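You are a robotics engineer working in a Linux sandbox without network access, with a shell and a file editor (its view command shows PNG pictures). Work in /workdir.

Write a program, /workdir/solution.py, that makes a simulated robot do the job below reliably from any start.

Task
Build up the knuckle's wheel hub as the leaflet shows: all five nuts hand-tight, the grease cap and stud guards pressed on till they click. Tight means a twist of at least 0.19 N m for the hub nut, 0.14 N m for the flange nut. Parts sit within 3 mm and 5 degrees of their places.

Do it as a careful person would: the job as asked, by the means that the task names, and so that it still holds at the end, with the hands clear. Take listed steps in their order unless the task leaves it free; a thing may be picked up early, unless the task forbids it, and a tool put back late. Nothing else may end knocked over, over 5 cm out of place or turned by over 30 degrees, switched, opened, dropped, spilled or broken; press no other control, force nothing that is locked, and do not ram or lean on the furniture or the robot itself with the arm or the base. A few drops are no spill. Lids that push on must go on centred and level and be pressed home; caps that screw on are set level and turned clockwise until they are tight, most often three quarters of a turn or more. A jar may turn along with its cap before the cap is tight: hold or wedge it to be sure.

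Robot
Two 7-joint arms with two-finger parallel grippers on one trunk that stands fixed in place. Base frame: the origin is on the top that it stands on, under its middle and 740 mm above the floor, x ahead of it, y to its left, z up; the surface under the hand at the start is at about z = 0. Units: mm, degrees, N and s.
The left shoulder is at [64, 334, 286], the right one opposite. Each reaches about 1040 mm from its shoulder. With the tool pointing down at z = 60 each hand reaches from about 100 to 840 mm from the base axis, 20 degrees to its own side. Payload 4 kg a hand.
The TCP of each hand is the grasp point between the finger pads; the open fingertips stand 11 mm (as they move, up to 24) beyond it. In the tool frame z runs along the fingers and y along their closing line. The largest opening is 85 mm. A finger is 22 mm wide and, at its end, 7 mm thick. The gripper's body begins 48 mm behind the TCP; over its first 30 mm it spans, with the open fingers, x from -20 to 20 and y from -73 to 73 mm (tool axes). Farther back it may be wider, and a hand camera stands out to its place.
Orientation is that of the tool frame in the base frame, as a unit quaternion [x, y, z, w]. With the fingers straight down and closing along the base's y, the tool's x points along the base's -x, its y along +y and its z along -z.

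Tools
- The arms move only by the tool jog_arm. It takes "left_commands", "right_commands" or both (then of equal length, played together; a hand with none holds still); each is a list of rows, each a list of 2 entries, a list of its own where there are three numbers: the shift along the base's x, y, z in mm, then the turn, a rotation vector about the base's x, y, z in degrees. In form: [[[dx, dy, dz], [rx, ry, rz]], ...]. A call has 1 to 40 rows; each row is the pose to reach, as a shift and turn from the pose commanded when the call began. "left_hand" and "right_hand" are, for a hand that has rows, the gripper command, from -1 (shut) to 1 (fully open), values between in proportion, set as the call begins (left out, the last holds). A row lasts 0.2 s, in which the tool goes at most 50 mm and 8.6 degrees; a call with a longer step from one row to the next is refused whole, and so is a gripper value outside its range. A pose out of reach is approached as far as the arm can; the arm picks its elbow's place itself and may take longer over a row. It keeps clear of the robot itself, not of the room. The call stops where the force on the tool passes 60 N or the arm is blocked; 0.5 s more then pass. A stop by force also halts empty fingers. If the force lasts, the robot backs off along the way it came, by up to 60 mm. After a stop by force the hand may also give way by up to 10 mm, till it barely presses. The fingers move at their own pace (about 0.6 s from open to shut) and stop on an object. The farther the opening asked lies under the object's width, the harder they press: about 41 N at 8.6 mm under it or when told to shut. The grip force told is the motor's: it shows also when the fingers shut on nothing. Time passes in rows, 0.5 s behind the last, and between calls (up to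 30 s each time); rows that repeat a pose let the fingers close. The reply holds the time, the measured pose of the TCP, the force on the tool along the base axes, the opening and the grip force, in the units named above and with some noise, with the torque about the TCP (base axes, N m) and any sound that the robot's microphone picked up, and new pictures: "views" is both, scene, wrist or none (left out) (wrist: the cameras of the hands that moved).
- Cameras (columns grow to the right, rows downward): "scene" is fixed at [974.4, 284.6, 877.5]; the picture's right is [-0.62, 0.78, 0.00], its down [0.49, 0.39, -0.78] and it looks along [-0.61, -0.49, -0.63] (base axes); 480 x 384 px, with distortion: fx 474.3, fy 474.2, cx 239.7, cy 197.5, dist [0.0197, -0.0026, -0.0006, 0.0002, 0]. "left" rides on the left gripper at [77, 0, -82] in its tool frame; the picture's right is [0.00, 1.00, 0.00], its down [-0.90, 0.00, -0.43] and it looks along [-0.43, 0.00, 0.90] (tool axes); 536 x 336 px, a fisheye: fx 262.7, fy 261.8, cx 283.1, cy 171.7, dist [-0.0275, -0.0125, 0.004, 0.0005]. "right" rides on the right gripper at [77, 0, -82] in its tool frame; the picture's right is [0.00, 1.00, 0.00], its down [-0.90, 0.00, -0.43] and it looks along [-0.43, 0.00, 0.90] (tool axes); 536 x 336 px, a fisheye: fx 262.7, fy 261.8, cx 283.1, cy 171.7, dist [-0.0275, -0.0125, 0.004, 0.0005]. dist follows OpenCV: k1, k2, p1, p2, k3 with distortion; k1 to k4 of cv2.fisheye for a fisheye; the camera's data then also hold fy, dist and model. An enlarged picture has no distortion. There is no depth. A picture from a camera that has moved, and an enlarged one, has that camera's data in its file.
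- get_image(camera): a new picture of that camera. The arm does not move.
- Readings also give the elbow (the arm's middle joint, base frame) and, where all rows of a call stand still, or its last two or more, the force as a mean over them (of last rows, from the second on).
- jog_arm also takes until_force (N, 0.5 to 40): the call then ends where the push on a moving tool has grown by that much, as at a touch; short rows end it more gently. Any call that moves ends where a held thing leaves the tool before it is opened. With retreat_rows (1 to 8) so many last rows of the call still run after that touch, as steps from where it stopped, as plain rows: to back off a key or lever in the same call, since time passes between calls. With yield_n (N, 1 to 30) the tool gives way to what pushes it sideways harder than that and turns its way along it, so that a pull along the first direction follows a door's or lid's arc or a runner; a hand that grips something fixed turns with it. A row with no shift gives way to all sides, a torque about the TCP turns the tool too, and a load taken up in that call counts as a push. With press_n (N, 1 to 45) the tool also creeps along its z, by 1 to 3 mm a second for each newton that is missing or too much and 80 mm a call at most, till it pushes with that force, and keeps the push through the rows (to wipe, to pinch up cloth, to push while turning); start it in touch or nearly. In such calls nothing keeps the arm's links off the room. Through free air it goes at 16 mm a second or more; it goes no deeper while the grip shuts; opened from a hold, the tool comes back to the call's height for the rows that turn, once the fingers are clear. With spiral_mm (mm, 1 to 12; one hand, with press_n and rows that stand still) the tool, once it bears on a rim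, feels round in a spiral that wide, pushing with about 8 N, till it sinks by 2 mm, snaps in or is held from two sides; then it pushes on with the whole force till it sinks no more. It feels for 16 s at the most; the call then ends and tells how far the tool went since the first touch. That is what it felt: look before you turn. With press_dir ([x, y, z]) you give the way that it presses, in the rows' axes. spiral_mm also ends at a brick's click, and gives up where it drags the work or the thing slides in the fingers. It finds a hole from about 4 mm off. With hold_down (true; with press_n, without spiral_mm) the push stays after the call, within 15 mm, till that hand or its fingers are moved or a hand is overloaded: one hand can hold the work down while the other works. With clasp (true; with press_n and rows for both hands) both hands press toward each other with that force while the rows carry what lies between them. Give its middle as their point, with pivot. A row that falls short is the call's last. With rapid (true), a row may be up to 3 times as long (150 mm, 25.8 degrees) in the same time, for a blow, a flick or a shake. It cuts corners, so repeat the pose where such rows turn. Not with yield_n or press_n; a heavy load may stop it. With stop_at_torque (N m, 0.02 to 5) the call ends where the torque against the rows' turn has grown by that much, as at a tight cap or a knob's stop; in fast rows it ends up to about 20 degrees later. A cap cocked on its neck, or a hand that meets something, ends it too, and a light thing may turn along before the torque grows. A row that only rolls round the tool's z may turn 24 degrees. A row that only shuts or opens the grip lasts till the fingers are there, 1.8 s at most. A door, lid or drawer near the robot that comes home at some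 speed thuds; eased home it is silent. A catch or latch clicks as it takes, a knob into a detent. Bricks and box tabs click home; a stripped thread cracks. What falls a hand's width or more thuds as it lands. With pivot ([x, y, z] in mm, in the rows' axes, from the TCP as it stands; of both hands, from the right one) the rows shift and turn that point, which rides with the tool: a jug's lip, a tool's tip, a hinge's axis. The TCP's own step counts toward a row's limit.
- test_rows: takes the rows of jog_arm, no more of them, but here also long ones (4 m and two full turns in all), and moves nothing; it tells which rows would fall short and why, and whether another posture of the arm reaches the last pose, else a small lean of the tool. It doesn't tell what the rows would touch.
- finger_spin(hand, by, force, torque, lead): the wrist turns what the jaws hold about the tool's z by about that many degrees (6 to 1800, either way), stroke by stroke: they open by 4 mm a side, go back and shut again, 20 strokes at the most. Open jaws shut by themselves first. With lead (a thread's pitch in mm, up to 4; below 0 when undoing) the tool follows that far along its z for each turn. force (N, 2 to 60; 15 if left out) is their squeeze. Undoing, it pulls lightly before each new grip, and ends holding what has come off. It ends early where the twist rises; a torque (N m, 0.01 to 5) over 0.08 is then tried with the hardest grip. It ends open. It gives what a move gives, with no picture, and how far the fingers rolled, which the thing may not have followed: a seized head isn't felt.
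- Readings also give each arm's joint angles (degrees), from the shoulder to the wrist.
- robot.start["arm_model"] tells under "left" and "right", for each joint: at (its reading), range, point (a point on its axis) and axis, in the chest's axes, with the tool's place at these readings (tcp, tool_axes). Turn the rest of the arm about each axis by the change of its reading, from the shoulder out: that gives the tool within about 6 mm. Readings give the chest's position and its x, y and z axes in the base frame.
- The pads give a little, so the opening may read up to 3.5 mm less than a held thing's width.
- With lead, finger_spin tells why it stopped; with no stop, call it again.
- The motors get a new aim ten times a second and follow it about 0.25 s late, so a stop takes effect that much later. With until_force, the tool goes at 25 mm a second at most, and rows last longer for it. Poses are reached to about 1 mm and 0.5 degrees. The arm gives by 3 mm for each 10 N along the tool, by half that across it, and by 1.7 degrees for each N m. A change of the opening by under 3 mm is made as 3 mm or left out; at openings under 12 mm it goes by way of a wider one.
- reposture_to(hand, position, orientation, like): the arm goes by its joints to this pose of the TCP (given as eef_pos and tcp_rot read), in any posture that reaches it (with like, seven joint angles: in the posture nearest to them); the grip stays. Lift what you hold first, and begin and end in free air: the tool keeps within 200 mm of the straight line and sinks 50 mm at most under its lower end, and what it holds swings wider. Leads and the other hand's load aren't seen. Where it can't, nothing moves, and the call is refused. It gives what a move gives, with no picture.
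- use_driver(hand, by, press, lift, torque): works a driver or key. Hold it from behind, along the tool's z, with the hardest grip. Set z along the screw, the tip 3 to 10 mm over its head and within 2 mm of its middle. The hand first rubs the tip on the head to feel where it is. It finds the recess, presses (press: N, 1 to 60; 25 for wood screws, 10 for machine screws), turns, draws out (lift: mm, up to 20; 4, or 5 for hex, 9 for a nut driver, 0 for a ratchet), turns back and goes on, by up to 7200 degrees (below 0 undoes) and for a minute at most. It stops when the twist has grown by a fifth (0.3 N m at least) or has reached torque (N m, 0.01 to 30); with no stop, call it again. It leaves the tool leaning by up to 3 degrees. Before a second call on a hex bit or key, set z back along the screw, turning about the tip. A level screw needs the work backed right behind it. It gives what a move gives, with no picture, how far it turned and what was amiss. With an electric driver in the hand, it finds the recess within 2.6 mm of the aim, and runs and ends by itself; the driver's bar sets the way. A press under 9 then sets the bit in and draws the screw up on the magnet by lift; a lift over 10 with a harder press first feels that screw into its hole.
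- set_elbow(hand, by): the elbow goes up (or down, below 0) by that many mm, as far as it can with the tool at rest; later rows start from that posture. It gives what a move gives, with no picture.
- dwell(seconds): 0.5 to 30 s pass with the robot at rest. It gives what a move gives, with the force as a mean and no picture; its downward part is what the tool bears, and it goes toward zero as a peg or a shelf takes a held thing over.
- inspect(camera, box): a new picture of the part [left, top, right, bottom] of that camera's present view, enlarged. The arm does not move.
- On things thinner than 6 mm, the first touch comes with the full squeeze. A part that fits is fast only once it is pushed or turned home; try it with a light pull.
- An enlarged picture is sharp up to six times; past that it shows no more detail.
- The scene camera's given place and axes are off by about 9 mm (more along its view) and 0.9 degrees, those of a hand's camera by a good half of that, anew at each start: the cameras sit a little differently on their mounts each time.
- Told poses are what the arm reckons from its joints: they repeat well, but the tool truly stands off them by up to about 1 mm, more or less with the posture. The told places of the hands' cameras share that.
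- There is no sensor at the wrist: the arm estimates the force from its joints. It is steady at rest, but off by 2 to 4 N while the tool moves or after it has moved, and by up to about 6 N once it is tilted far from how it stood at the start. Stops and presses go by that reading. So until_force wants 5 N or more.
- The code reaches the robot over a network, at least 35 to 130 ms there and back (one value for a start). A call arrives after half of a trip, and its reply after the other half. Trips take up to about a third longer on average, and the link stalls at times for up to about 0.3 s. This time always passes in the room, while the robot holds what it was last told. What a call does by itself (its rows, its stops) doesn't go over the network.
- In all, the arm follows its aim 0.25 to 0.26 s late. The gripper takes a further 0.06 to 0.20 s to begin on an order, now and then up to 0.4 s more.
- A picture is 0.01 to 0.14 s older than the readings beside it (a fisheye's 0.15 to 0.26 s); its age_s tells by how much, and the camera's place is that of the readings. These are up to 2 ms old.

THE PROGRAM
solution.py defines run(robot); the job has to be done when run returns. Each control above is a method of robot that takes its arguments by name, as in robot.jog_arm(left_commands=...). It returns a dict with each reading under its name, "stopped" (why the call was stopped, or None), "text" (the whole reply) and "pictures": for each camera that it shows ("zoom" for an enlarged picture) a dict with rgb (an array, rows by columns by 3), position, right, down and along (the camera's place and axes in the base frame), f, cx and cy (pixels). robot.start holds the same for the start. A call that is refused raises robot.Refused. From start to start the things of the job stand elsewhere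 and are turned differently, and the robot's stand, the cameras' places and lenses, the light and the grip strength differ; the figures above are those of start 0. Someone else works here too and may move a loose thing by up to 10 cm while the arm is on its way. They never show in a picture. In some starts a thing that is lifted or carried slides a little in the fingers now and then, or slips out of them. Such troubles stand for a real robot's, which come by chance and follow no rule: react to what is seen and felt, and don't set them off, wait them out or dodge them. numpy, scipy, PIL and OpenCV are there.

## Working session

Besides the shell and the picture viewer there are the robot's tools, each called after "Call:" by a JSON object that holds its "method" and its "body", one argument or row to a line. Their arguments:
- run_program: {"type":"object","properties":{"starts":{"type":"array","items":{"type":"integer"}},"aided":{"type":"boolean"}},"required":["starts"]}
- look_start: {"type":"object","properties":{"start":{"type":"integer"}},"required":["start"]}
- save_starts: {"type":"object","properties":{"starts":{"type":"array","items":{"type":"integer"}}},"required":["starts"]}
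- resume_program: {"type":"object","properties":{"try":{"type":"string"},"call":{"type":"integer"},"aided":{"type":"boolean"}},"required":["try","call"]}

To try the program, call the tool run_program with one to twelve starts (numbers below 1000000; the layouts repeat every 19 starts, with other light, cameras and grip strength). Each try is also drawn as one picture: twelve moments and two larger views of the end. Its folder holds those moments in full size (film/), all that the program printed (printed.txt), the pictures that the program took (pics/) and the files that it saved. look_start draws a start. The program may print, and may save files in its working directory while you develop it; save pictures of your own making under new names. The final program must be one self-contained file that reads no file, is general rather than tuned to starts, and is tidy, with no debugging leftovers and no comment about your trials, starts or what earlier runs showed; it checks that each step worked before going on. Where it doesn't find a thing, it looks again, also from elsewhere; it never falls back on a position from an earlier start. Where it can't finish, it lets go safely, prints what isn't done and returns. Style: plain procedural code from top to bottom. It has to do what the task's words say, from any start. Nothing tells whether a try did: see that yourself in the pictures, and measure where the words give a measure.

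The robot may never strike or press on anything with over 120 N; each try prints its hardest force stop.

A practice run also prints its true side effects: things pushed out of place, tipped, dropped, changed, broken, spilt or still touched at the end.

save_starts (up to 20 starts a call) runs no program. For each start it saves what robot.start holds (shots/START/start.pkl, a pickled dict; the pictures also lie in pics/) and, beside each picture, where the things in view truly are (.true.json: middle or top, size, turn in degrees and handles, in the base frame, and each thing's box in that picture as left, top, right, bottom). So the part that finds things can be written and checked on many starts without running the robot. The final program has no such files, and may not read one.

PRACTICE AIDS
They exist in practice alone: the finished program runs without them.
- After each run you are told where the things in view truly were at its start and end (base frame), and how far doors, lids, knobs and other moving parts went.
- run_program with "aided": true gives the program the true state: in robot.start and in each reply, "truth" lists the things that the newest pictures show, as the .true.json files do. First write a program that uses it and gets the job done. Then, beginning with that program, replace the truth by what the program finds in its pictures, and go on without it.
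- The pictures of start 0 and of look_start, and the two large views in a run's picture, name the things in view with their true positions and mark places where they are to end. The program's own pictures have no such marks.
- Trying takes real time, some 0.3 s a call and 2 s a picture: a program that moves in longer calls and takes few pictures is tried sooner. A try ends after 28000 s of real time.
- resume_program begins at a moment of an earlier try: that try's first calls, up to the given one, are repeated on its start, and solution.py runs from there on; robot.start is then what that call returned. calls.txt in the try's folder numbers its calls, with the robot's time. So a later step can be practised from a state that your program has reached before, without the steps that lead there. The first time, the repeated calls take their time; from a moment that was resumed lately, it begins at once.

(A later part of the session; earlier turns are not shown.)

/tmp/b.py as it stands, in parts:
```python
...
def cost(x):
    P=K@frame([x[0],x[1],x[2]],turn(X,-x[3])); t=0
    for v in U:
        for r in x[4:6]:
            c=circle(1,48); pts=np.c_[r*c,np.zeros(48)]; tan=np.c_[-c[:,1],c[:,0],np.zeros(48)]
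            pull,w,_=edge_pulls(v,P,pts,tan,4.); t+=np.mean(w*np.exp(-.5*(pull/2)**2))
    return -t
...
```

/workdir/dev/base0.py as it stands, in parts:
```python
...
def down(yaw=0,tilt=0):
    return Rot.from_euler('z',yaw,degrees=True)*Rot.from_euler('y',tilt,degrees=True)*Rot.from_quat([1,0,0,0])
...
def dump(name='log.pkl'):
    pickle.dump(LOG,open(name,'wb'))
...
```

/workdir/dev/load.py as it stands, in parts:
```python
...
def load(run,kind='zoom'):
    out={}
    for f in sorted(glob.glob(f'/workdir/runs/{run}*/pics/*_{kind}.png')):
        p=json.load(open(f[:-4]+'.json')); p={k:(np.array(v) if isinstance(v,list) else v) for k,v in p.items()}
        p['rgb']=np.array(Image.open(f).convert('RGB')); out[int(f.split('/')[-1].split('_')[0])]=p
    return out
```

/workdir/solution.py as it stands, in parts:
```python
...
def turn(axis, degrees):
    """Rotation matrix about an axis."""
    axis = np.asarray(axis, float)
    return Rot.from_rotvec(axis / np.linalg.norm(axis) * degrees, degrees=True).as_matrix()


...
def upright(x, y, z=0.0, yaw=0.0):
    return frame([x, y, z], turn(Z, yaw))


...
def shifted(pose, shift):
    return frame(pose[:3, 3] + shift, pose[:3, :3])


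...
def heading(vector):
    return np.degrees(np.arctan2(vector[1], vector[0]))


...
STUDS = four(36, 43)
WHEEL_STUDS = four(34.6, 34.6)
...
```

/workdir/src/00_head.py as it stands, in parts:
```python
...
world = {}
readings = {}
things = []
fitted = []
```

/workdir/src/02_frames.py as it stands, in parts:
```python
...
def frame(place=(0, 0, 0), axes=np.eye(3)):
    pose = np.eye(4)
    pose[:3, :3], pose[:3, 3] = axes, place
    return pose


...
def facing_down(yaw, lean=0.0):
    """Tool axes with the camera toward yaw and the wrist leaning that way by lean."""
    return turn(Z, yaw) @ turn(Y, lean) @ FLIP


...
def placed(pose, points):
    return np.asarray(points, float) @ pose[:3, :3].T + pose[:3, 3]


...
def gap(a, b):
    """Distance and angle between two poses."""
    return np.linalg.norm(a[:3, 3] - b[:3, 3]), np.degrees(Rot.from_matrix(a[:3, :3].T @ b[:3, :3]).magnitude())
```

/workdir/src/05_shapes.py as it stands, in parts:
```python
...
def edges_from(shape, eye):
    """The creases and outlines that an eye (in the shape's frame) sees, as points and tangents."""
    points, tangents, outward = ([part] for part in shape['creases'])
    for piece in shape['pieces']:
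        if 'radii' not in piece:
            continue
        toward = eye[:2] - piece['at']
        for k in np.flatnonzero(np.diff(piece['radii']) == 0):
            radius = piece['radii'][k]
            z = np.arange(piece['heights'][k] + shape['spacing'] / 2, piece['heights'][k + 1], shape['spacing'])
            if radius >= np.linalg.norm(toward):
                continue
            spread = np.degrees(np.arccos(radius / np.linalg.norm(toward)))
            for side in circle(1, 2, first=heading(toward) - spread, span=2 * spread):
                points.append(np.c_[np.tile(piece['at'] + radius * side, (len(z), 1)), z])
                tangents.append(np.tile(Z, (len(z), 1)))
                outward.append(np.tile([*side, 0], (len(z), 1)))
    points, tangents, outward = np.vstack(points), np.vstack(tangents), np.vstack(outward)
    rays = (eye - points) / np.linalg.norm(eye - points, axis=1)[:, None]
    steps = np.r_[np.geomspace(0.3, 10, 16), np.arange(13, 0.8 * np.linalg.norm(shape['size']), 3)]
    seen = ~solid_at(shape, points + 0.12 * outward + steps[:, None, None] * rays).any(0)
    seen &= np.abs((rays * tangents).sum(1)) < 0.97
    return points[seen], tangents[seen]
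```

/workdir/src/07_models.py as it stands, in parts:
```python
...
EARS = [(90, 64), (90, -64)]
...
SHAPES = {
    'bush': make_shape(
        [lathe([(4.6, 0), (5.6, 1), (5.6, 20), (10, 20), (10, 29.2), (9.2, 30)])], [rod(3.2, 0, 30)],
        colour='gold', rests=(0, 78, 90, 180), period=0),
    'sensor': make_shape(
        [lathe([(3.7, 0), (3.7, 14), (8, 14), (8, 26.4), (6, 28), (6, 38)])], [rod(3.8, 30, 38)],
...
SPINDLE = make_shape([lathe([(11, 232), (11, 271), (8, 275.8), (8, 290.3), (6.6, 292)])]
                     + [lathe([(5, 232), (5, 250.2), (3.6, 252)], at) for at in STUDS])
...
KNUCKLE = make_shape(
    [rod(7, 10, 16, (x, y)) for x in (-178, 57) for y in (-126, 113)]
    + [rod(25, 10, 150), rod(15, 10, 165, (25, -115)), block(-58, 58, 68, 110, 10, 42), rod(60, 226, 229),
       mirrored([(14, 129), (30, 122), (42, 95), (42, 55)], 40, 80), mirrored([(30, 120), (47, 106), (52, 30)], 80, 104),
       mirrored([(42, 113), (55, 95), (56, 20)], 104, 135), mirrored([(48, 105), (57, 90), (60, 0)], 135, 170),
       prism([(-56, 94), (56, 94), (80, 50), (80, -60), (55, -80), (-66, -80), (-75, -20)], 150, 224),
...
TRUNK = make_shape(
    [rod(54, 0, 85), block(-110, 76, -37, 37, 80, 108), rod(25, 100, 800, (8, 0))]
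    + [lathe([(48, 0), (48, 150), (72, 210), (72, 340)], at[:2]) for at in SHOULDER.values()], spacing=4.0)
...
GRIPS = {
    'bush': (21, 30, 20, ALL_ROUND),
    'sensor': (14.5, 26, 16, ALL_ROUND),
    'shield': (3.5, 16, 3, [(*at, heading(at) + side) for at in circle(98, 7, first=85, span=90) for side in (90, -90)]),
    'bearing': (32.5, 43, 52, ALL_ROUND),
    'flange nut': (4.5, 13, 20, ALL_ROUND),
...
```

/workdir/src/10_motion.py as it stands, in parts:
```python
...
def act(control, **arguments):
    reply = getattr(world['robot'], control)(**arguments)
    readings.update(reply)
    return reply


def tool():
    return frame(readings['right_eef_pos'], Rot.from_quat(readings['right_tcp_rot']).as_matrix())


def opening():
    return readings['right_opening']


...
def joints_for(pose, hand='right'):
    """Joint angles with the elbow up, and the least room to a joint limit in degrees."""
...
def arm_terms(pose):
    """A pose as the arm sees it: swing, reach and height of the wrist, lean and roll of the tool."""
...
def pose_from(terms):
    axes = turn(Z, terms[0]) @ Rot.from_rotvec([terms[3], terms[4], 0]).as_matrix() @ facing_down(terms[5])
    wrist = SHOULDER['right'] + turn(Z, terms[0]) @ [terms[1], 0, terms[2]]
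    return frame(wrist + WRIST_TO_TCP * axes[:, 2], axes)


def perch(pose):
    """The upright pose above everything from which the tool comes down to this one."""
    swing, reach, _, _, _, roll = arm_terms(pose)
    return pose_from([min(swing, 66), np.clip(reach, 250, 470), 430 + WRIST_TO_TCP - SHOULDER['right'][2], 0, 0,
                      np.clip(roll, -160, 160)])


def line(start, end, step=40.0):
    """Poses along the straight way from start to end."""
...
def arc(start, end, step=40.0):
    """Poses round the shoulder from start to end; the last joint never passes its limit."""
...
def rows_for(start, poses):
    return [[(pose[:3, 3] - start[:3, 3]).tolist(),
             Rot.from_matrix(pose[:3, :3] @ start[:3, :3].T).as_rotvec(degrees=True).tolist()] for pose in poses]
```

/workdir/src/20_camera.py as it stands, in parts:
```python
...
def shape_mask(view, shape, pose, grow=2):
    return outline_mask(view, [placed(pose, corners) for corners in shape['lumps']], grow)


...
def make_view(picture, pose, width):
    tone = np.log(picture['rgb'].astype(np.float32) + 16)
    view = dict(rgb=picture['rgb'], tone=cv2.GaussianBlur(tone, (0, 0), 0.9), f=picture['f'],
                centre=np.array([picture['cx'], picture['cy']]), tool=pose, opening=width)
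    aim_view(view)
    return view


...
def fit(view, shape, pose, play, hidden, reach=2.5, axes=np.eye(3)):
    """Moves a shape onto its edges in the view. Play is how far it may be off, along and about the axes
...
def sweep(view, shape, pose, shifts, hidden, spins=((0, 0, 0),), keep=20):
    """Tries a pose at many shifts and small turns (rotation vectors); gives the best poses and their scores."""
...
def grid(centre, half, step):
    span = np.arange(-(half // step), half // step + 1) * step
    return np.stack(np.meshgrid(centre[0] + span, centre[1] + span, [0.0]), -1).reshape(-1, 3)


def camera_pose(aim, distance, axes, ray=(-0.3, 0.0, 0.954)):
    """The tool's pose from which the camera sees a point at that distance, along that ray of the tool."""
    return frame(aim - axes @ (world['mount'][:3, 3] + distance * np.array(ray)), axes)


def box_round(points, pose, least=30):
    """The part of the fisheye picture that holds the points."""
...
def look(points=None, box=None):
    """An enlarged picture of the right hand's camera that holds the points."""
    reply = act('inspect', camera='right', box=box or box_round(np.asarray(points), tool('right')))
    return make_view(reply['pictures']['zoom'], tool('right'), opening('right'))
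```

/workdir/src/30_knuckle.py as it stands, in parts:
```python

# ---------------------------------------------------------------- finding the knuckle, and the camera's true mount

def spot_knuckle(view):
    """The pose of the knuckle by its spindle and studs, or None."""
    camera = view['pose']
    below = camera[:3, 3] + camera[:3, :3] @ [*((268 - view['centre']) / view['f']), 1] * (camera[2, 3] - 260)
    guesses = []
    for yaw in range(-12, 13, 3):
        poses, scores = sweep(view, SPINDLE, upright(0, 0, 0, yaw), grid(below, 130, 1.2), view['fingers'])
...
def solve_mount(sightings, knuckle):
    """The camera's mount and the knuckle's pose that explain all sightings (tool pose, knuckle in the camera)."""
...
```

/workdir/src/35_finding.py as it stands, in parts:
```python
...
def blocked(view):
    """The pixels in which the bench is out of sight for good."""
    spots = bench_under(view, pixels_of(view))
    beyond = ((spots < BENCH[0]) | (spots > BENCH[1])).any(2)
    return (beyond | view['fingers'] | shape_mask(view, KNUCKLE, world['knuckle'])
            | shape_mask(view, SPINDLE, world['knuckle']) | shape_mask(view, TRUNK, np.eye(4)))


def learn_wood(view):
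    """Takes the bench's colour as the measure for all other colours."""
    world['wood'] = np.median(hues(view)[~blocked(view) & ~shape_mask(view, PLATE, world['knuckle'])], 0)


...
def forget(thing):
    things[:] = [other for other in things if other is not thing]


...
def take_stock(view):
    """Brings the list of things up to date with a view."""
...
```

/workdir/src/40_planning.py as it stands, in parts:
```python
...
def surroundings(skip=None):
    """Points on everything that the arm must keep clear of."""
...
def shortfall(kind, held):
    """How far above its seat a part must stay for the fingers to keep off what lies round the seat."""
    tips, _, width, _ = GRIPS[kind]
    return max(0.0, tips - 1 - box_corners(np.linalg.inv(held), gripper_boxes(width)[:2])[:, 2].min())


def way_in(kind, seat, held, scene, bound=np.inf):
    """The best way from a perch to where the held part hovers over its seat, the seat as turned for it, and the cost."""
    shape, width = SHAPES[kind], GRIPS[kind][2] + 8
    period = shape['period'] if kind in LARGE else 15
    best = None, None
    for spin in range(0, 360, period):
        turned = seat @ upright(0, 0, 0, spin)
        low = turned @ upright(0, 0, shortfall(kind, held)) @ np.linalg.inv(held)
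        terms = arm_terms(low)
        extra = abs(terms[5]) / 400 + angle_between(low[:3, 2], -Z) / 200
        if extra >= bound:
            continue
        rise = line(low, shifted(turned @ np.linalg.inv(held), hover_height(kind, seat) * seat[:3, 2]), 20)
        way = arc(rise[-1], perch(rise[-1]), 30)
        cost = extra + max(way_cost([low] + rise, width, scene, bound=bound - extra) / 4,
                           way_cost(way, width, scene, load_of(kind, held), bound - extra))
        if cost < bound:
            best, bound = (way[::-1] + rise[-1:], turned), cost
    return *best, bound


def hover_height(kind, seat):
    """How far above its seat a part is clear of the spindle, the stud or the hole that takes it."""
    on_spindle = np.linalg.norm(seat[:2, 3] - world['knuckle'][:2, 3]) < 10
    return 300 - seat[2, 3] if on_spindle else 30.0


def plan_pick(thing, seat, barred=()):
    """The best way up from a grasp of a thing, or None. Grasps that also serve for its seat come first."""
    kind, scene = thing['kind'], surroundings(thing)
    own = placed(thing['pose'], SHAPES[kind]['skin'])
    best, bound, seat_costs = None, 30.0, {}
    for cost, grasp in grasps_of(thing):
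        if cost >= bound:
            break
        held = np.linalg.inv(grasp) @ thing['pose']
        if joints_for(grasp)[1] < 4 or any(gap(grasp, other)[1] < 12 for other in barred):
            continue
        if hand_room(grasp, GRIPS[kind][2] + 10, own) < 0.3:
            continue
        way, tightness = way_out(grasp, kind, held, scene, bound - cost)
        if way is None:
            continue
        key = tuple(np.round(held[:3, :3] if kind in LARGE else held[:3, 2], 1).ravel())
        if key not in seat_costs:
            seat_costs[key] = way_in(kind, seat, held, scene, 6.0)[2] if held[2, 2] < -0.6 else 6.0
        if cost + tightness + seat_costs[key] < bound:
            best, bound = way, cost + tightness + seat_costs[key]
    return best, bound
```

View /workdir/start0/pics/000_scene.png

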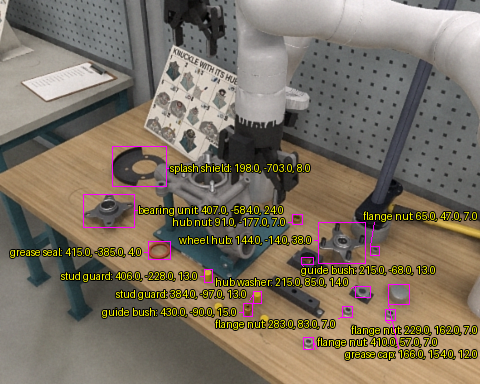

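```bash
cd /workdir; python3 -c "
import json
t=json.load(open('shots/0/pics/000_scene.true.json'))
print(t.keys())
for k,v in t.items():
    if k!='things': print(k,v)
for x in t['things']: print(x)
"; cat runs/012_start1/calls.txt | tail -30; tail -30 runs/012_start1/printed.txt
```

```text
dict_keys(['time_s', 'things'])
time_s 0.0
{'name': 'splash shield', 'centre': [198.0, -703.0, 8.0], 'size': [168.0, 168.0, 16.0], 'yaw': -178.0, 'tilt': 0, 'foot_top_z': [0.0, 16.0], 'box': [112, 146, 166, 186]}
{'name': 'bearing unit', 'centre': [407.0, -584.0, 24.0], 'size': [110.0, 96.0, 48.0], 'yaw': 10.0, 'tilt': 0, 'foot_top_z': [0.0, 48.0], 'box': [83, 194, 134, 227]}
{'name': 'grease seal', 'centre': [415.0, -385.0, 4.0], 'size': [57.0, 57.0, 8.0], 'yaw': -122.0, 'tilt': 0, 'foot_top_z': [0.0, 8.0], 'box': [148, 241, 170, 259]}
{'name': 'wheel hub', 'centre': [144.0, -14.0, 38.0], 'size': [91.0, 91.0, 76.0], 'yaw': 0.0, 'tilt': 0, 'foot_top_z': [0.0, 76.0], 'box': [318, 222, 365, 263]}
{'name': 'hub washer', 'centre': [215.0, 85.0, 14.0], 'size': [32.0, 32.0, 3.0], 'yaw': 90.0, 'tilt': 0, 'foot_top_z': [12.0, 15.0], 'box': [355, 286, 370, 297]}
{'name': 'guide bush', 'centre': [215.0, -68.0, 13.0], 'size': [20.0, 20.0, 30.0], 'yaw': 42.0, 'tilt': 79, 'foot_top_z': [-2.0, 27.0], 'box': [301, 257, 313, 264]}
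{'name': 'guide bush', 'centre': [430.0, -90.0, 15.0], 'size': [20.0, 20.0, 30.0], 'yaw': 27.0, 'tilt': 0, 'foot_top_z': [0.0, 30.0], 'box': [243, 303, 252, 316]}
{'name': 'speed sensor', 'centre': [233.0, -256.0, 29.0], 'size': [16.0, 16.0, 38.0], 'yaw': 48.0, 'tilt': 0, 'foot_top_z': [10.0, 48.0]}
{'name': 'flange nut', 'centre': [410.0, 57.0, 7.0], 'size': [21.0, 21.0, 13.0], 'yaw': -166.0, 'tilt': 0, 'foot_top_z': [0.0, 13.0], 'box': [303, 337, 313, 349]}
{'name': 'flange nut', 'centre': [65.0, 47.0, 7.0], 'size': [21.0, 21.0, 13.0], 'yaw': -114.0, 'tilt': 0, 'foot_top_z': [0.0, 13.0], 'box': [370, 246, 379, 255]}
{'name': 'flange nut', 'centre': [283.0, 83.0, 7.0], 'size': [21.0, 21.0, 13.0], 'yaw': 135.0, 'tilt': 0, 'foot_top_z': [0.0, 13.0], 'box': [342, 306, 352, 317]}
{'name': 'flange nut', 'centre': [229.0, 162.0, 7.0], 'size': [21.0, 21.0, 13.0], 'yaw': -125.0, 'tilt': 0, 'foot_top_z': [0.0, 13.0], 'box': [385, 309, 395, 320]}
{'name': 'hub nut', 'centre': [91.0, -177.0, 7.0], 'size': [24.0, 28.0, 13.0], 'yaw': 164.0, 'tilt': 0, 'foot_top_z': [0.0, 13.0], 'box': [292, 214, 302, 224]}
{'name': 'grease cap', 'centre': [166.0, 154.0, 12.0], 'size': [43.0, 43.0, 24.0], 'yaw': 96.0, 'tilt': 0, 'foot_top_z': [0.0, 24.0], 'box': [388, 284, 409, 304]}
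{'name': 'stud guard', 'centre': [406.0, -228.0, 13.0], 'size': [17.0, 17.0, 26.0], 'yaw': 37.0, 'tilt': 0, 'foot_top_z': [0.0, 26.0], 'box': [204, 269, 212, 282]}
{'name': 'stud guard', 'centre': [384.0, -97.0, 13.0], 'size': [17.0, 17.0, 26.0], 'yaw': -113.0, 'tilt': 0, 'foot_top_z': [0.0, 26.0], 'box': [253, 291, 261, 303]}
67 141.9 s jog_arm
68 142.0 s inspect
69 143.9 s jog_arm
70 144.9 s jog_arm
71 145.0 s inspect
72 149.4 s jog_arm
73 150.9 s jog_arm
74 152.3 s jog_arm
75 152.4 s inspect
76 157.0 s jog_arm
77 157.2 s inspect
78 159.9 s jog_arm
79 176.7 s jog_arm
80 176.8 s inspect
81 178.2 s jog_arm
82 179.5 s jog_arm
83 179.6 s inspect
84 183.0 s jog_arm
85 184.4 s jog_arm
86 186.2 s jog_arm
87 186.3 s inspect
88 190.1 s jog_arm
89 190.2 s inspect
90 201.3 s jog_arm
91 201.5 s inspect
92 218.7 s jog_arm
93 218.8 s inspect
94 220.7 s jog_arm
95 221.7 s jog_arm
96 221.8 s inspect
79 jog_arm {'press_n': 10, 'spiral_mm': 3} t 176.7 [312.3, -300.5, 276.9] F [4.6, 1.6, 7.3] T [-0.09, 0.13, -0.04] op 56.0 9.8 q [19, -6, 11, 118, 2, 67, -7]  
    TEXT the right tool went since the first touch: [-2.2, -1.4, -4.9]
80 pic seal in
   TRUTH grease seal [316.0, -300.0, 277.0] 10.0 6 [270.0, 284.0]
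expected [ 313.8 -299.7  270.2]
81 jog_arm {'right_hand': 0.6470588235294117} t 178.2 [312.1, -300.5, 277.0] F [0.4, 0.6, 1.3] T [-0.02, 0.18, -0.07] op 70.4 0.1 q [19, -6, 11, 118, 2, 68, -7]  
82 jog_arm {} t 179.5 [309.1, -301.7, 364.1] F [-1.0, 1.0, 0.8] T [-0.07, 0.08, -0.04] op 70.4 0.0 q [19, -9, 10, 104, 2, 85, -7]  
83 pic seal done
   TRUTH grease seal [316.0, -300.0, 277.0] 10.0 6 [270.0, 284.0]
84 jog_arm {'right_hand': 0.5529411764705883} t 183.0 [408.9, -73.3, 133.6] F [-0.2, 0.0, -0.3] T [0.0, 0.19, 0.12] op 66.6 0.0 q [36, 29, -1, 104, 0, 48, -29]  
85 jog_arm {} t 184.4 [409.2, -74.7, 73.9] F [-0.5, -0.3, 1.6] T [0.13, 0.04, 0.04] op 66.6 0.0 q [35, 35, -1, 108, 0, 38, -28]  
86 jog_arm {'right_hand': -1.0} t 186.2 [409.4, -74.9, 75.5] F [-1.3, -0.9, 2.7] T [0.06, 0.01, 0.01] op 46.1 33.5 q [35, 34, -1, 108, 1, 38, -28]  
87 pic hub grip
88 jog_arm {} t 190.1 [313.3, -300.7, 375.0] F [0.5, -0.3, -6.0] T [0.11, 0.24, 0.1] op 46.1 33.8 q [17, -8, 9, 102, 1, 87, -8]  
89 pic hub over
   TRUTH wheel hub [314.0, -300.0, 338.0] 89.0 0 [300.0, 375.0]
90 jog_arm {'press_n': 15, 'spiral_mm': 4} t 201.3 [315.3, -299.4, 311.1] F [0.2, -1.0, -4.3] T [0.14, -0.13, -0.04] op 46.1 33.7 q [16, -6, 8, 112, 2, 75, -9] STOP stopped in row 2 (right hand): it sank and bears again, or is held from two sides; the commanded pose is now the measured one
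    TEXT the right tool went since the first touch: [0.5, 1.4, -0.1] | stopped in row 2 (right hand): it sank and bears again, or is held from two sides; the commanded pose is now the measured one
91 pic hub in 1
   TRUTH wheel hub [315.0, -300.0, 274.0] 90.0 1 [235.0, 313.0]
92 jog_arm {'press_n': 15, 'spiral_mm': 4} t 218.7 [315.7, -301.0, 311.2] F [1.2, 11.4, 1.6] T [0.32, 0.12, -0.06] op 46.1 33.8 q [15, -5, 8, 111, 0, 76, -5]  
    TEXT the right tool went since the first touch: [0.4, -1.7, 0.3]
93 pic hub in 2
   TRUTH wheel hub [315.0, -300.0, 274.0] 91.0 1 [235.0, 312.0]
expected [ 313.87085144 -301.1469105   284.5       ]
94 jog_arm {'right_hand': 0.5058823529411764} t 220.7 [315.7, -300.9, 311.4] F [-0.7, -0.1, -0.3] T [-0.06, 0.07, -0.03] op 64.6 0.2 q [15, -6, 8, 111, 0, 76, -5]  
95 jog_arm {} t 221.7 [314.3, -306.4, 398.7] F [-1.0, -0.9, -0.5] T [0.2, 0.04, 0.12] op 64.6 0.1 q [15, -7, 8, 96, 1, 92, -5]  
96 pic hub done
   TRUTH grease seal [318.0, -298.0, 278.0] 11.0 1 [274.0, 283.0]
   TRUTH wheel hub [315.0, -300.0, 273.0] 91.0 1 [234.0, 313.0]
```

```bash
cd /workdir; cat >> src/10_motion.py <<'EOF'


def follow(poses, width=None, **options):
    """Takes the tool through the poses, with the jaws at that width. Gives why it stopped, or None."""
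    if width is not None:
        options['right_hand'] = float(np.clip(width / 42.5 - 1, -1, 1))
    start = tool()
    poses = line(start, poses[0]) + list(poses[1:])
    for first in range(0, len(poses), 40):
        part = poses[first:first + 40]
        if act('jog_arm', right_commands=rows_for(start, part), **options)['stopped']:
            break
        start = part[-1]
    return readings['stopped']


def arrive(poses, width=None, within=1.5):
    """Follows a way through free air, and makes sure that the tool got to its end."""
    stopped = follow(poses, width)
    for _ in range(3):
        distance, angle = gap(tool(), poses[-1])
        if stopped or distance > 25 or max(distance, 2 * angle) < within:
            break
        stopped = follow(poses[-1:] * 2)
    if stopped or gap(tool(), poses[-1])[0] > 5:
        raise RuntimeError(f'the hand did not get to {poses[-1][:3, 3].round()}')


def set_jaws(width):
    follow([tool()], width)


def reposture(pose, hand='right'):
    act('reposture_to', hand=hand, position=pose[:3, 3].tolist(),
        orientation=Rot.from_matrix(pose[:3, :3]).as_quat().tolist(), like=joints_for(pose, hand)[0].tolist())


def swing_to(pose):
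    """Goes up to the perch over the tool and on to another. Long swings go by the joints, to keep the elbow up."""
    if tool()[2, 3] < 380:
        arrive(arc(tool(), perch(tool())), within=5)
    start, end = arm_terms(tool()), arm_terms(pose)
    count = int(abs(end[0] - start[0]) / 65) + 1
    if abs(end[0] - start[0]) > 12 or abs(readings['right_joint angles'][2]) > 6:
        for k in range(1, count + 1):
            reposture(pose_from(start + (end - start) * k / count))
    if max(gap(tool(), pose)) > 3:
        arrive(arc(tool(), pose), within=5)


def visit(pose):
    """Goes to a pose high over the bench."""
    swing_to(perch(pose))
    arrive(arc(tool(), pose), within=5)
EOF
python3 - <<'EOF'
import re
p='/workdir/src/20_camera.py'; s=open(p).read()
s=s.replace("""box_round(np.asarray(points), tool('right')))
    return make_view(reply['pictures']['zoom'], tool('right'), opening('right'))""","""box_round(np.asarray(points), tool()))
    return make_view(reply['pictures']['zoom'], tool(), opening())""")
open(p,'w').write(s)
p='/workdir/src/05_shapes.py'; s=open(p).read()
s=s.replace("""    seen &= np.abs((rays * tangents).sum(1)) < 0.97
""","""    seen &= (np.abs((rays * tangents).sum(1)) < 0.97) & (points[:, 2] >= shape.get('sunk', -1))
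""")
open(p,'w').write(s)
p='/workdir/src/35_finding.py'; s=open(p).read()
s=s.replace("""    return (beyond | view['fingers'] | shape_mask(view, KNUCKLE, world['knuckle'])
            | shape_mask(view, SPINDLE, world['knuckle']) | shape_mask(view, TRUNK, np.eye(4)))
""","""    bodies = [(KNUCKLE, world['knuckle']), (SPINDLE, world['knuckle']), (TRUNK, np.eye(4))]
    bodies += [(SHAPES[part['kind']], part['pose']) for part in fitted]
    return np.any([beyond, view['fingers']] + [shape_mask(view, *body) for body in bodies], 0)
""")
open(p,'w').write(s)
EOF
cat >> src/30_knuckle.py <<'EOF'


def find_knuckle():
    """Finds the knuckle, and from several views of its spindle the camera's true mount."""
    for x, y in ((310, -255), (310, -410), (310, -100), (430, -300), (310, -560)):
        visit(frame([x, y, 470], facing_down(0)))
        first = look(box=[153, 0, 413, 215])
        knuckle = spot_knuckle(first)
        if knuckle is not None:
            break
    else:
        raise RuntimeError('the knuckle is not to be seen')
    sightings = [(first['tool'], np.linalg.inv(first['pose']) @ knuckle)]
    for yaw, lean, distance, ray in KNUCKLE_VIEWS:
        pose = camera_pose(placed(knuckle, 260 * Z), distance, facing_down(yaw, lean), ray)
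        arrive(arc(tool(), pose) + [pose] * 2, within=5)
        view = look(placed(knuckle, SPINDLE['hull'] * [1.25, 1.25, 1]))
        seen = sweep(view, SPINDLE, knuckle, grid([0, 0], 16, 0.6), view['fingers'])[0][0]
        for reach in (3, 1):
            seen, agreement = fit(view, SPINDLE, seen, [4, 4, 6, 1, 1, 1], view['fingers'], reach)
        if agreement > 0.3:
            sightings.append((view['tool'], np.linalg.inv(view['pose']) @ seen))
            world['mount'], knuckle = solve_mount(sightings, knuckle)
    if len(sightings) < 4:
        raise RuntimeError('the spindle does not show clearly enough')
    world['knuckle'] = knuckle
    return first
EOF
python3 - <<'EOF'
p='/workdir/src/30_knuckle.py'; s=open(p).read()
s=s.replace("""true mount

def spot""","""true mount

# The hand's turn and lean, the camera's distance, and the ray of the tool along which the spindle shows.
KNUCKLE_VIEWS = [(-100, 0, 190, (-0.3, 0, 0.954)), (-30, 0, 260, (0, 0.45, 0.893)), (0, 0, 190, (-0.33, 0, 0.944)),
                 (0, 0, 260, (0, -0.45, 0.893)), (60, 20, 200, (-0.3, 0, 0.954)), (140, 0, 190, (-0.3, 0, 0.954))]


def spot""")
open(p,'w').write(s)
EOF
grep -n "finger_spin" -A1 runs/01[01]_start1/printed.txt | cut -c1-420 | head -20; ls -la --time-style=full-iso runs/010_start1/ | head; tail -3 runs/010_start1/calls.txt; ls -la --time-style=full-iso runs/010_start1/pics | sed -n '4p;$p'
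```

```text
runs/010_start1/printed.txt:34:66 finger_spin {'by': 1080, 'lead': 1.5, 'torque': 0.25} t 202.7 [350.6, -257.3, 268.0] F [-0.9, -0.4, 0.4] T [0.23, -0.1, 0.12] op 29.4 0.0 q [4, 2, -11, 112, 1, 66, -156]  
runs/010_start1/printed.txt-35-    TEXT stops so far: 3, the hardest at 84 N | fingers rolled: 860.0 | strokes: 6
--
runs/010_start1/printed.txt:38:68 finger_spin {'by': 1080, 'lead': 1.5, 'torque': 0.25} t 272.8 [350.3, -257.4, 263.5] F [-0.9, -0.1, 0.1] T [0.08, 0.01, 0.0] op 29.4 0.0 q [10, 2, -4, 113, 1, 65, -156]  
runs/010_start1/printed.txt-39-    TEXT stops so far: 3, the hardest at 84 N | fingers rolled: 900.0 | strokes: 6
--
runs/010_start1/printed.txt:42:70 finger_spin {'by': 1080, 'lead': 1.5, 'torque': 0.25} t 324.0 [350.3, -257.3, 262.8] F [-0.7, -0.3, -0.3] T [-0.07, 0.19, -0.03] op 30.4 0.0 q [7, 2, -8, 113, 0, 65, -15] STOP the twist at the wrist rose to the torque asked for
runs/010_start1/printed.txt-43-    TEXT stops so far: 3, the hardest at 84 N | fingers rolled: 419.0 | strokes: 5 | stopped: the twist at the wrist rose to the torque asked for
--
runs/010_start1/printed.txt:62:83 finger_spin {'by': 1080, 'lead': 1.5, 'torque': 0.25} t 418.0 [349.7, -343.7, 268.8] F [0.2, -0.6, 0.4] T [0.18, 0.03, 0.04] op 29.4 0.1 q [1, 0, 3, 114, 0, 66, -148]  
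runs/010_start1/printed.txt-63-    TEXT stops so far: 3, the hardest at 84 N | fingers rolled: 870.0 | strokes: 6
--
runs/010_start1/printed.txt:67:85 finger_spin {'by': 1080, 'lead': 1.5, 'torque': 0.25} t 489.1 [350.7, -342.8, 264.2] F [-1.0, 0.5, 1.0] T [-0.02, -0.03, -0.05] op 29.1 0.1 q [0, 0, 2, 114, 0, 65, -147]  
runs/010_start1/printed.txt-68-    TEXT stops so far: 3, the hardest at 84 N | fingers rolled: 900.0 | strokes: 6
--
runs/010_start1/printed.txt:72:87 finger_spin {'by': 1080, 'lead': 1.5, 'torque': 0.25} t 539.3 [349.8, -343.9, 263.2] F [1.6, -1.7, 0.1] T [0.17, 0.27, 0.02] op 28.8 0.1 q [-2, 0, 1, 115, 0, 64, 29] STOP the twist at the wrist rose to the torque asked for
runs/010_start1/printed.txt-73-    TEXT stops so far: 3, the hardest at 84 N | fingers rolled: 424.0 | strokes: 5 | stopped: the twist at the wrist rose to the torque asked for
total 18396
drwxr-xr-x  4 agent agent     4096 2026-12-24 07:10:15.375236127 +0000 .
drwxr-xr-x 21 agent agent     4096 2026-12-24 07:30:43.407180977 +0000 ..
-rw-r--r--  1 agent agent     1683 1970-01-01 00:00:00.000000000 +0000 calls.txt
drwxr-xr-x  2 agent agent     4096 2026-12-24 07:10:15.363236127 +0000 film
-rw-r--r--  1 agent agent  1476802 1970-01-01 00:00:00.000000000 +0000 film.png
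-rw-r--r--  1 agent agent 17313510 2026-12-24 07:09:43.667237551 +0000 log.pkl
drwxr-xr-x  2 agent agent     4096 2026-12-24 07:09:43.643379399 +0000 pics
-rw-r--r--  1 agent agent     9704 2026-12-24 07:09:43.651237552 +0000 printed.txt
-rw-r--r--  1 agent agent    10085 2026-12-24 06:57:50.631925114 +0000 solution.py
88 539.4 s inspect
89 540.4 s jog_arm
90 540.5 s inspect
-rw-r--r-- 1 agent agent    198 1970-01-01 00:00:00.000000000 +0000 052_zoom.json
-rw-r--r-- 1 agent agent 465290 1970-01-01 00:00:00.000000000 +0000 114_zoom.png
```

```bash
cd /workdir; python3 - <<'EOF'
p='/workdir/src/10_motion.py'; s=open(p).read()
i=s.index('def swing_to')
s=s[:i]+'''def leave(width=None):
    """Goes back up the way by which the tool came down. A way runs from its low end to a perch."""
    way = world['way']
    nearest = int(np.argmin([sum(gap(tool(), pose)) for pose in way]))
    if way[nearest + 1:]:
        arrive(way[nearest + 1:], width, within=5)


def swing_to(pose):
    """Goes to another perch. Long swings go by the joints, which keeps the elbow up."""
    leave()
    start, end = arm_terms(tool()), arm_terms(pose)
    count = int(abs(end[0] - start[0]) / 65) + 1
    if abs(end[0] - start[0]) > 25 or abs(readings['right_joint angles'][2]) > 12:
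        for k in range(1, count + 1):
            reposture(pose_from(start + (end - start) * k / count))
    if max(gap(tool(), pose)) > 3:
        arrive(arc(tool(), pose), within=5)


def enter(way, end=0, width=None, within=1.5):
    """Comes down a way as far as its pose with that index."""
    swing_to(way[-1])
    world['way'] = way
    arrive(way[end:][::-1], width, within)


def visit(pose):
    """Goes to a pose high over the bench."""
    enter([pose] + arc(pose, perch(pose)), within=5)
'''
open(p,'w').write(s)

p='/workdir/src/40_planning.py'; s=open(p).read()
s=s.replace('''    """The best way from a perch to where the held part hovers over its seat, the seat as turned for it, and the cost."""''','''    """The best way up from a seat with the part held like this, the seat as turned for it, and the cost."""''')
s=s.replace("best, bound = (way[::-1] + rise[-1:], turned), cost","best, bound = ([low] + rise + way, turned), cost")
s=s.replace("def plan_pick(thing, seat, barred=()):","def plan_pick(thing, seat, allowed):")
s=s.replace("or any(gap(grasp, other)[1] < 12 for other in barred):","or not allowed(grasp):")
s=s.replace("""            best, bound = way, cost + tightness + seat_costs[key]
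    return best, bound""","""            best, bound = way, cost + tightness + seat_costs[key]
    return best""")
open(p,'w').write(s)
EOF
cat > src/50_steps.py <<'EOF'


# ---------------------------------------------------------------- taking a part

SURVEY = [(480, -300, 400, 5, 5), (330, -560, 400, -40, 0), (400, -640, 400, -45, 0), (190, -640, 400, -70, 0),
          (190, -270, 400, 100, 0), (180, -90, 400, 60, 0), (170, 130, 400, 75, 0), (410, 110, 390, 52, 0),
          (430, -60, 400, 35, 0), (300, -90, 360, 80, 15)]
SOFT_GRIP = {'seal': 54}


def survey():
    for x, y, z, yaw, lean in SURVEY:
        visit(frame([x, y, z], facing_down(yaw, lean)))
        take_stock(look(box=[173, 0, 393, 210]))


def surround(kind, pose, margin):
    """Points round a part, for framing a picture."""
    hull = placed(pose, SHAPES[kind]['hull'])
    return np.vstack([hull + margin * side for side in (X, Y, -X, -Y)])


def known(thing, kind):
    return thing['kind'] == kind and any(thing is other for other in things)


def holds(kind):
    width = GRIPS[kind][2]
    return readings['right_gripper_force'] > 3 and max(1.5, width - 6) < opening() < width + 4


def pick(thing, seat, barred):
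    """Takes a thing off the bench and up to a perch. Gives its pose in the tool's frame."""
    kind, width = thing['kind'], GRIPS[thing['kind']][2] + 10
    way = plan_pick(thing, seat, lambda grasp: all(max(gap(grasp, other)) > 12 for other in barred))
    if way is None:
        raise RuntimeError(f'there is no way to grasp the {kind}')
    first = way[0]
    enter(way, next(k for k, pose in enumerate(way) if gap(pose, first)[0] > 75), width, within=5)
    take_stock(look(surround(kind, thing['pose'], 45)))
    way = known(thing, kind) and plan_pick(thing, seat, lambda grasp: max(gap(grasp, first)) < 22)
    if not way:
        raise RuntimeError(f'the {kind} does not lie as it did')
    world['way'] = way
    join = min(range(3, len(way)), key=lambda k: sum(gap(way[k], tool())))
    arrive(way[join:1:-1], within=0.8)
    barred.append(way[0])
    if follow(line(way[2], way[0], 4) + way[:1], until_force=14):
        raise RuntimeError(f'the fingers touched something beside the {kind}')
    set_jaws(SOFT_GRIP.get(kind, 0))
    if not holds(kind):
        set_jaws(width)
        raise RuntimeError(f'the {kind} is not in the fingers')
    barred.pop()
    forget(thing)
    held = np.linalg.inv(tool()) @ thing['pose']
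    held[1, 3] = (np.linalg.inv(way[0]) @ thing['pose'])[1, 3]
    leave()
    return held


def in_hand(kind, held):
    """Where the part truly sits in the hand."""
    shape, hand = SHAPES[kind], tool()
    if not holds(kind):
        raise RuntimeError(f'the {kind} has slipped out')
    pose = hand @ held
    view = look(surround(kind, pose, 14))
    shifts = grid([0, 0], 9, 0.75)[:, [0, 2, 1]] @ hand[:3, :3].T
    twists = range(-30, 30, 10) if kind == 'flange nut' else (0,)
    spins = [tilt * hand[:3, 1] + twist * pose[:3, 2] for tilt in range(-15, 16, 3) for twist in twists]
    guesses = [pose] + sweep(view, shape, pose, shifts, view['fingers'], spins)[0][::5]
    play = [2, 0.3, 1.5, 1, 3, 10 if twists[0] else 3]
    fits = [fit(view, shape, guess, play, view['fingers'], 1.5, hand[:3, :3]) for guess in guesses]
    pose, agreement = max(fits, key=lambda result: result[1] - 0.01 * gap(result[0], pose)[0])
    return np.linalg.inv(hand) @ pose


# ---------------------------------------------------------------- fitting a part

THREAD = {'flange nut': 9.0, 'hub nut': 11.0}


def insert(kind, seat, held):
    """Lowers the held part onto its seat, feeling for the hole where it catches. Gives how far above the seat it stays."""
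    axis = seat[:3, 2]
    goal = max(shortfall(kind, held), THREAD.get(kind, 0.0))
    arrive([shifted(seat, hover_height(kind, seat) * axis) @ np.linalg.inv(held)] * 2, within=0.4)
    for attempt in range(3):
        height = (tool() @ held - seat)[:3, 3] @ axis
        follow(line(tool(), shifted(tool(), (goal - 6 - height) * axis), 3.5), until_force=10)
        height = (tool() @ held - seat)[:3, 3] @ axis
        print('   HEIGHT', kind, height.round(1), 'goal', goal)
        if height < goal + 2 or attempt == 2:
            break
        follow([tool()] * 2, press_n=12, spiral_mm=4, press_dir=(-axis).tolist())
    return height


def place(kind, seat, held):
    held = in_hand(kind, held)
    way, seat, _ = way_in(kind, seat, held, surroundings())
    if way is None:
        raise RuntimeError(f'there is no way to the seat of the {kind}')
    hover = shifted(seat, hover_height(kind, seat) * seat[:3, 2]) @ np.linalg.inv(held)
    enter(way, min(range(len(way)), key=lambda k: gap(way[k], hover)[0]), within=5)
    held = in_hand(kind, held)
    insert(kind, seat, held)
    return seat, in_hand(kind, held)


def tighten(kind):
    for _ in range(6):
        if act('finger_spin', hand='right', by=1080, lead=1.5, torque=0.25 if kind == 'flange nut' else 0.3)['stopped']:
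            return


def install(kind, seat):
    thing = next(thing for thing in things if thing['kind'] == kind)
    held = pick(thing, seat, [])
    seat, held = place(kind, seat, held)
    if kind in ('cap', 'guard'):
        for force in (15, 28):
            follow([tool()] * 8, press_n=force)
    if kind in THREAD:
        tighten(kind)
    set_jaws(GRIPS[kind][2] + 8)
    leave()
    fitted.append(dict(kind=kind, pose=seat))
    look(surround(kind, seat, 30))


STEPS = ([('bush', upright(*at, 205)) for at in EARS]
         + [('sensor', frame([-41, 87, 237], turn(Z, 114.5) @ turn(Y, 31)) @ upright(0, 0, -19)),
            ('shield', upright(0, 0, 229, 90)), ('bearing', upright(0, 0, 206, 90))]
         + [('flange nut', upright(*at, 237)) for at in STUDS]
         + [('seal', upright(0, 0, 250)), ('hub', upright(0, 0, 208)), ('washer', upright(0, 0, 272)),
            ('hub nut', upright(0, 0, 275)), ('cap', upright(0, 0, 270))]
         + [('guard', upright(*at, 262)) for at in WHEEL_STUDS])


def prepare(robot):
    axes = Rot.from_matrix(np.array([[0, 1, 0], [-0.9033, 0, -0.429], [-0.429, 0, 0.9033]]).T).as_matrix()
    world.update(mount=frame([77, 0, -82], axes), lens=robot.start['pictures']['right'])
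    reposture(frame([220, 540, 400], facing_down(55)), 'left')
    reposture(frame([310, -255, 470], facing_down(0)))
    world['way'] = [tool()]
    learn_wood(find_knuckle())
    survey()
EOF
cat > dev/harness.py <<'EOF'


# ================= dev harness
import pickle,base64,time,traceback,zlib
np.set_printoptions(precision=1,suppress=True,linewidth=200)
LOGF=open('trace.txt','w'); N=[0]; T0=time.time()
_print=print
def print(*a): _print(*a,file=LOGF,flush=True)
def say(*a): _print(*a); print(*a)
_act=act
def act(control,**a):
    try: r=_act(control,**a)
    except Exception as e:
        print('REFUSED',control,e); N[0]+=1; raise
    N[0]+=1
    if control not in('inspect','get_image'):
        h=a.get('hand') or ('left' if 'left_commands' in a else 'right')
        extra={k:(np.round(v,2).tolist() if not isinstance(v,str) else v) for k,v in a.items() if not k.endswith('commands') and k not in('hand','like','position','orientation')}
        txt=' | '.join(l for l in r['text'].split('\n') if not l.startswith(('left','right','chest','clock','stops so far','truth')) and l)
        txt=txt.replace('; the commanded pose is now the measured one','')
        print(N[0],control[:6],len(a.get('right_commands',[])),extra or '','t%.0f'%r['clock'],np.array(r[h+'_eef_pos']),'F',np.array(r[h+'_force']),'op',r[h+'_opening'],round(r[h+'_gripper_force']),'q3',round(r[h+'_joint angles'][2]),txt[:260])
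    return r
VIEWS=[]
_look=look
def look(points=None,box=None):
    v=_look(points,box); v['n']=N[0]
    cv2.imwrite(f'v{N[0]:04d}.png',v['rgb'][...,::-1]); VIEWS.append(dict(n=N[0],f=v['f'],centre=v['centre'],tool=v['tool'],opening=v['opening'],mount=world['mount'].copy(),fits=[]))
    print(N[0],'look')
    for t in readings.get('truth',[]):
        if t['centre'][2]>100 and t['name'].split()[-1] in world.get('kind',''): print('   TRUTH',t['name'],t['centre'],t['yaw'],t['tilt'],t['foot_top_z'])
    return v
def pp(P): return f"{P[:3,3]} yaw {heading(P[:3,0]):.1f} axis {np.degrees(P[:2,2])}"
_in_hand=in_hand
def in_hand(kind,held):
    h=_in_hand(kind,held); VIEWS[-1]['fits'].append((kind,tool()@held,tool()@h))
    d=np.linalg.inv(world['knuckle'])@tool()@h
    print('   INHAND',kind,'shift',h[:3,3]-held[:3,3],'turn',Rot.from_matrix(h[:3,:3]@held[:3,:3].T).as_rotvec(degrees=True),'rel',pp(d))
    return h
def checkpoint(step):
    state=dict(world={k:v for k,v in world.items() if k!='robot'},things=things,fitted=fitted,step=step,n=N[0])
    pickle.dump(state,open(f'cp{step:02d}.pkl','wb')); pickle.dump(VIEWS,open('views.pkl','wb'))
    print(f'=== step {step} call {N[0]} wall {time.time()-T0:.0f}',STEPS[step][0] if step<len(STEPS) else '')
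def run(robot):
    world['robot']=robot; readings.update(robot.start); first=0
    try:
        if RESUME:
            s=pickle.loads(zlib.decompress(base64.b64decode(RESUME))); world.update(s['world']); things[:]=s['things']; fitted[:]=s['fitted']; first=s['step']; N[0]=s['n']
        else: prepare(robot)
        for step in range(first,LAST):
            checkpoint(step); kind,seat=STEPS[step]; world['kind']=kind
            if step not in SKIP: install(kind,world['knuckle']@seat)
        checkpoint(LAST); say('finished at',readings['clock'])
    except Exception:
        say(traceback.format_exc()[-600:]); say('failed in step',world.get('kind'),readings['clock'])
    pickle.dump(VIEWS,open('views.pkl','wb'))
EOF
cat > dev/build.py <<'EOF'
import sys,glob,base64,zlib,argparse
ap=argparse.ArgumentParser(); ap.add_argument('--cp'); ap.add_argument('--last',default='len(STEPS)'); ap.add_argument('--skip',default=''); ap.add_argument('--final',action='store_true'); ap.add_argument('--extra')
a=ap.parse_args()
s=''.join(open(f).read() for f in sorted(glob.glob('/workdir/src/*.py')))
if not a.final:
    s+=open('/workdir/dev/harness.py').read()
    s+=f"RESUME={base64.b64encode(zlib.compress(open(a.cp,'rb').read())).decode() if a.cp else None!r}\nLAST={a.last}\nSKIP=[{a.skip}]\n"
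    if a.extra: s+=open(a.extra).read()
open('/workdir/solution.py','w').write(s); compile(s,'s','exec'); print(len(s.split('\n')),'lines')
EOF
python3 dev/build.py --last 5
```

```text
1297 lines
```

Call:
{"method": "run_program", "body": {
  "starts": [1,6],
  "aided": true
}}

```text
start 1: the program ran to its end; ended at 138 s after 65 calls; force stops 0; side effects: none; picture: runs/014_start1/film.png
truly, at the start (base frame, mm): splash shield middle [242.0, -581.0, 8.0], turned -2.0 degrees; bearing unit middle [405.0, -465.0, 24.0], turned -82.0 degrees; grease seal middle [410.0, -659.0, 4.0], turned 4.0 degrees; wheel hub middle [409.0, -74.0, 38.0], turned 98.0 degrees; hub washer middle [215.0, 85.0, 14.0], turned 90.0 degrees; guide bush middle [485.0, -288.0, 15.0], turned -124.0 degrees; guide bush middle [80.0, -175.0, 15.0], turned 135.0 degrees; speed sensor middle [195.0, 176.0, 19.0], turned 60.0 degrees; flange nut middle [158.0, -145.0, 7.0], turned 40.0 degrees; flange nut middle [244.0, 10.0, 7.0], turned -170.0 degrees; flange nut middle [294.0, -160.0, 7.0], turned -123.0 degrees; flange nut middle [450.0, 162.0, 7.0], turned -13.0 degrees; hub nut middle [314.0, 173.0, 7.0], turned -91.0 degrees; grease cap middle [420.0, -288.0, 12.0], turned -62.0 degrees; stud guard middle [281.0, -61.0, 13.0], turned 10.0 degrees; stud guard middle [373.0, 92.0, 13.0], turned 174.0 degrees
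truly, at the end (base frame, mm): splash shield middle [242.0, -581.0, 8.0], turned -2.0 degrees; bearing unit middle [405.0, -465.0, 24.0], turned -82.0 degrees; grease seal middle [410.0, -659.0, 4.0], turned 4.0 degrees; wheel hub middle [409.0, -74.0, 38.0], turned 98.0 degrees; hub washer middle [215.0, 85.0, 14.0], turned 90.0 degrees; guide bush middle [419.0, -338.0, 15.0], turned 17.0 degrees; guide bush middle [80.0, -175.0, 15.0], turned 135.0 degrees; speed sensor middle [195.0, 176.0, 19.0], turned 60.0 degrees; flange nut middle [158.0, -145.0, 7.0], turned 40.0 degrees; flange nut middle [244.0, 10.0, 7.0], turned -170.0 degrees; flange nut middle [294.0, -160.0, 7.0], turned -123.0 degrees; flange nut middle [450.0, 162.0, 7.0], turned -13.0 degrees; hub nut middle [314.0, 173.0, 7.0], turned -91.0 degrees; grease cap middle [420.0, -288.0, 12.0], turned -62.0 degrees; stud guard middle [281.0, -61.0, 13.0], turned 10.0 degrees; stud guard middle [373.0, 92.0, 13.0], turned 174.0 degrees
Traceback (most recent call last):
  File "solution.py", line 1289, in run
    if step not in SKIP: install(kind,world['knuckle']@seat)
                         ~~~~~~~^^^^^^^^^^^^^^^^^^^^^^^^^^^^
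  File "solution.py", line 1209, in install
    held = pick(thing, seat, [])
  File "solution.py", line 1142, in pick
    raise RuntimeError(f'the {kind} is not in the fingers')
RuntimeError: the bush is not in the fingers

failed in step bush 137.6

start 6: the program ran to its end; ended at 326 s after 159 calls; force stops 0; side effects: none; picture: runs/014_start6/film.png
truly, at the start (base frame, mm): splash shield middle [217.0, -703.0, 8.0], turned -74.0 degrees; bearing unit middle [419.0, -533.0, 24.0], turned 117.0 degrees; grease seal middle [466.0, -699.0, 4.0], turned 128.0 degrees; wheel hub middle [215.0, -65.0, 42.0], turned 90.0 degrees; hub washer middle [215.0, 85.0, 14.0], turned 90.0 degrees; guide bush middle [91.0, -11.0, 15.0], turned -142.0 degrees; guide bush middle [423.0, -285.0, 15.0], turned -59.0 degrees; speed sensor middle [130.0, -127.0, 19.0], turned 178.0 degrees; flange nut middle [181.0, -163.0, 7.0], turned 113.0 degrees; flange nut middle [354.0, 169.0, 7.0], turned 26.0 degrees; flange nut middle [434.0, -231.0, 7.0], turned -117.0 degrees; flange nut middle [496.0, -240.0, 7.0], turned -155.0 degrees; hub nut middle [414.0, 116.0, 7.0], turned -122.0 degrees; grease cap middle [408.0, -44.0, 12.0], turned 21.0 degrees; stud guard middle [442.0, -368.0, 13.0], turned 137.0 degrees; stud guard middle [459.0, -164.0, 13.0], turned -102.0 degrees
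truly, at the end (base frame, mm): splash shield middle [300.0, -315.0, 237.0], turned 90.0 degrees; bearing unit middle [315.0, -300.0, 231.0], turned 91.0 degrees; grease seal middle [466.0, -699.0, 4.0], turned 128.0 degrees; wheel hub middle [215.0, -65.0, 42.0], turned 90.0 degrees; hub washer middle [215.0, 85.0, 14.0], turned 90.0 degrees; guide bush middle [405.0, -362.0, 220.0], turned -145.0 degrees; guide bush middle [405.0, -234.0, 220.0], turned -58.0 degrees; speed sensor middle [274.0, -213.0, 237.0], turned 80.0 degrees; flange nut middle [181.0, -163.0, 7.0], turned 113.0 degrees; flange nut middle [354.0, 169.0, 7.0], turned 26.0 degrees; flange nut middle [434.0, -231.0, 7.0], turned -117.0 degrees; flange nut middle [496.0, -240.0, 7.0], turned -155.0 degrees; hub nut middle [414.0, 116.0, 7.0], turned -122.0 degrees; grease cap middle [408.0, -44.0, 12.0], turned 21.0 degrees; stud guard middle [442.0, -368.0, 13.0], turned 137.0 degrees; stud guard middle [459.0, -164.0, 13.0], turned -102.0 degrees
finished at 325.6
```

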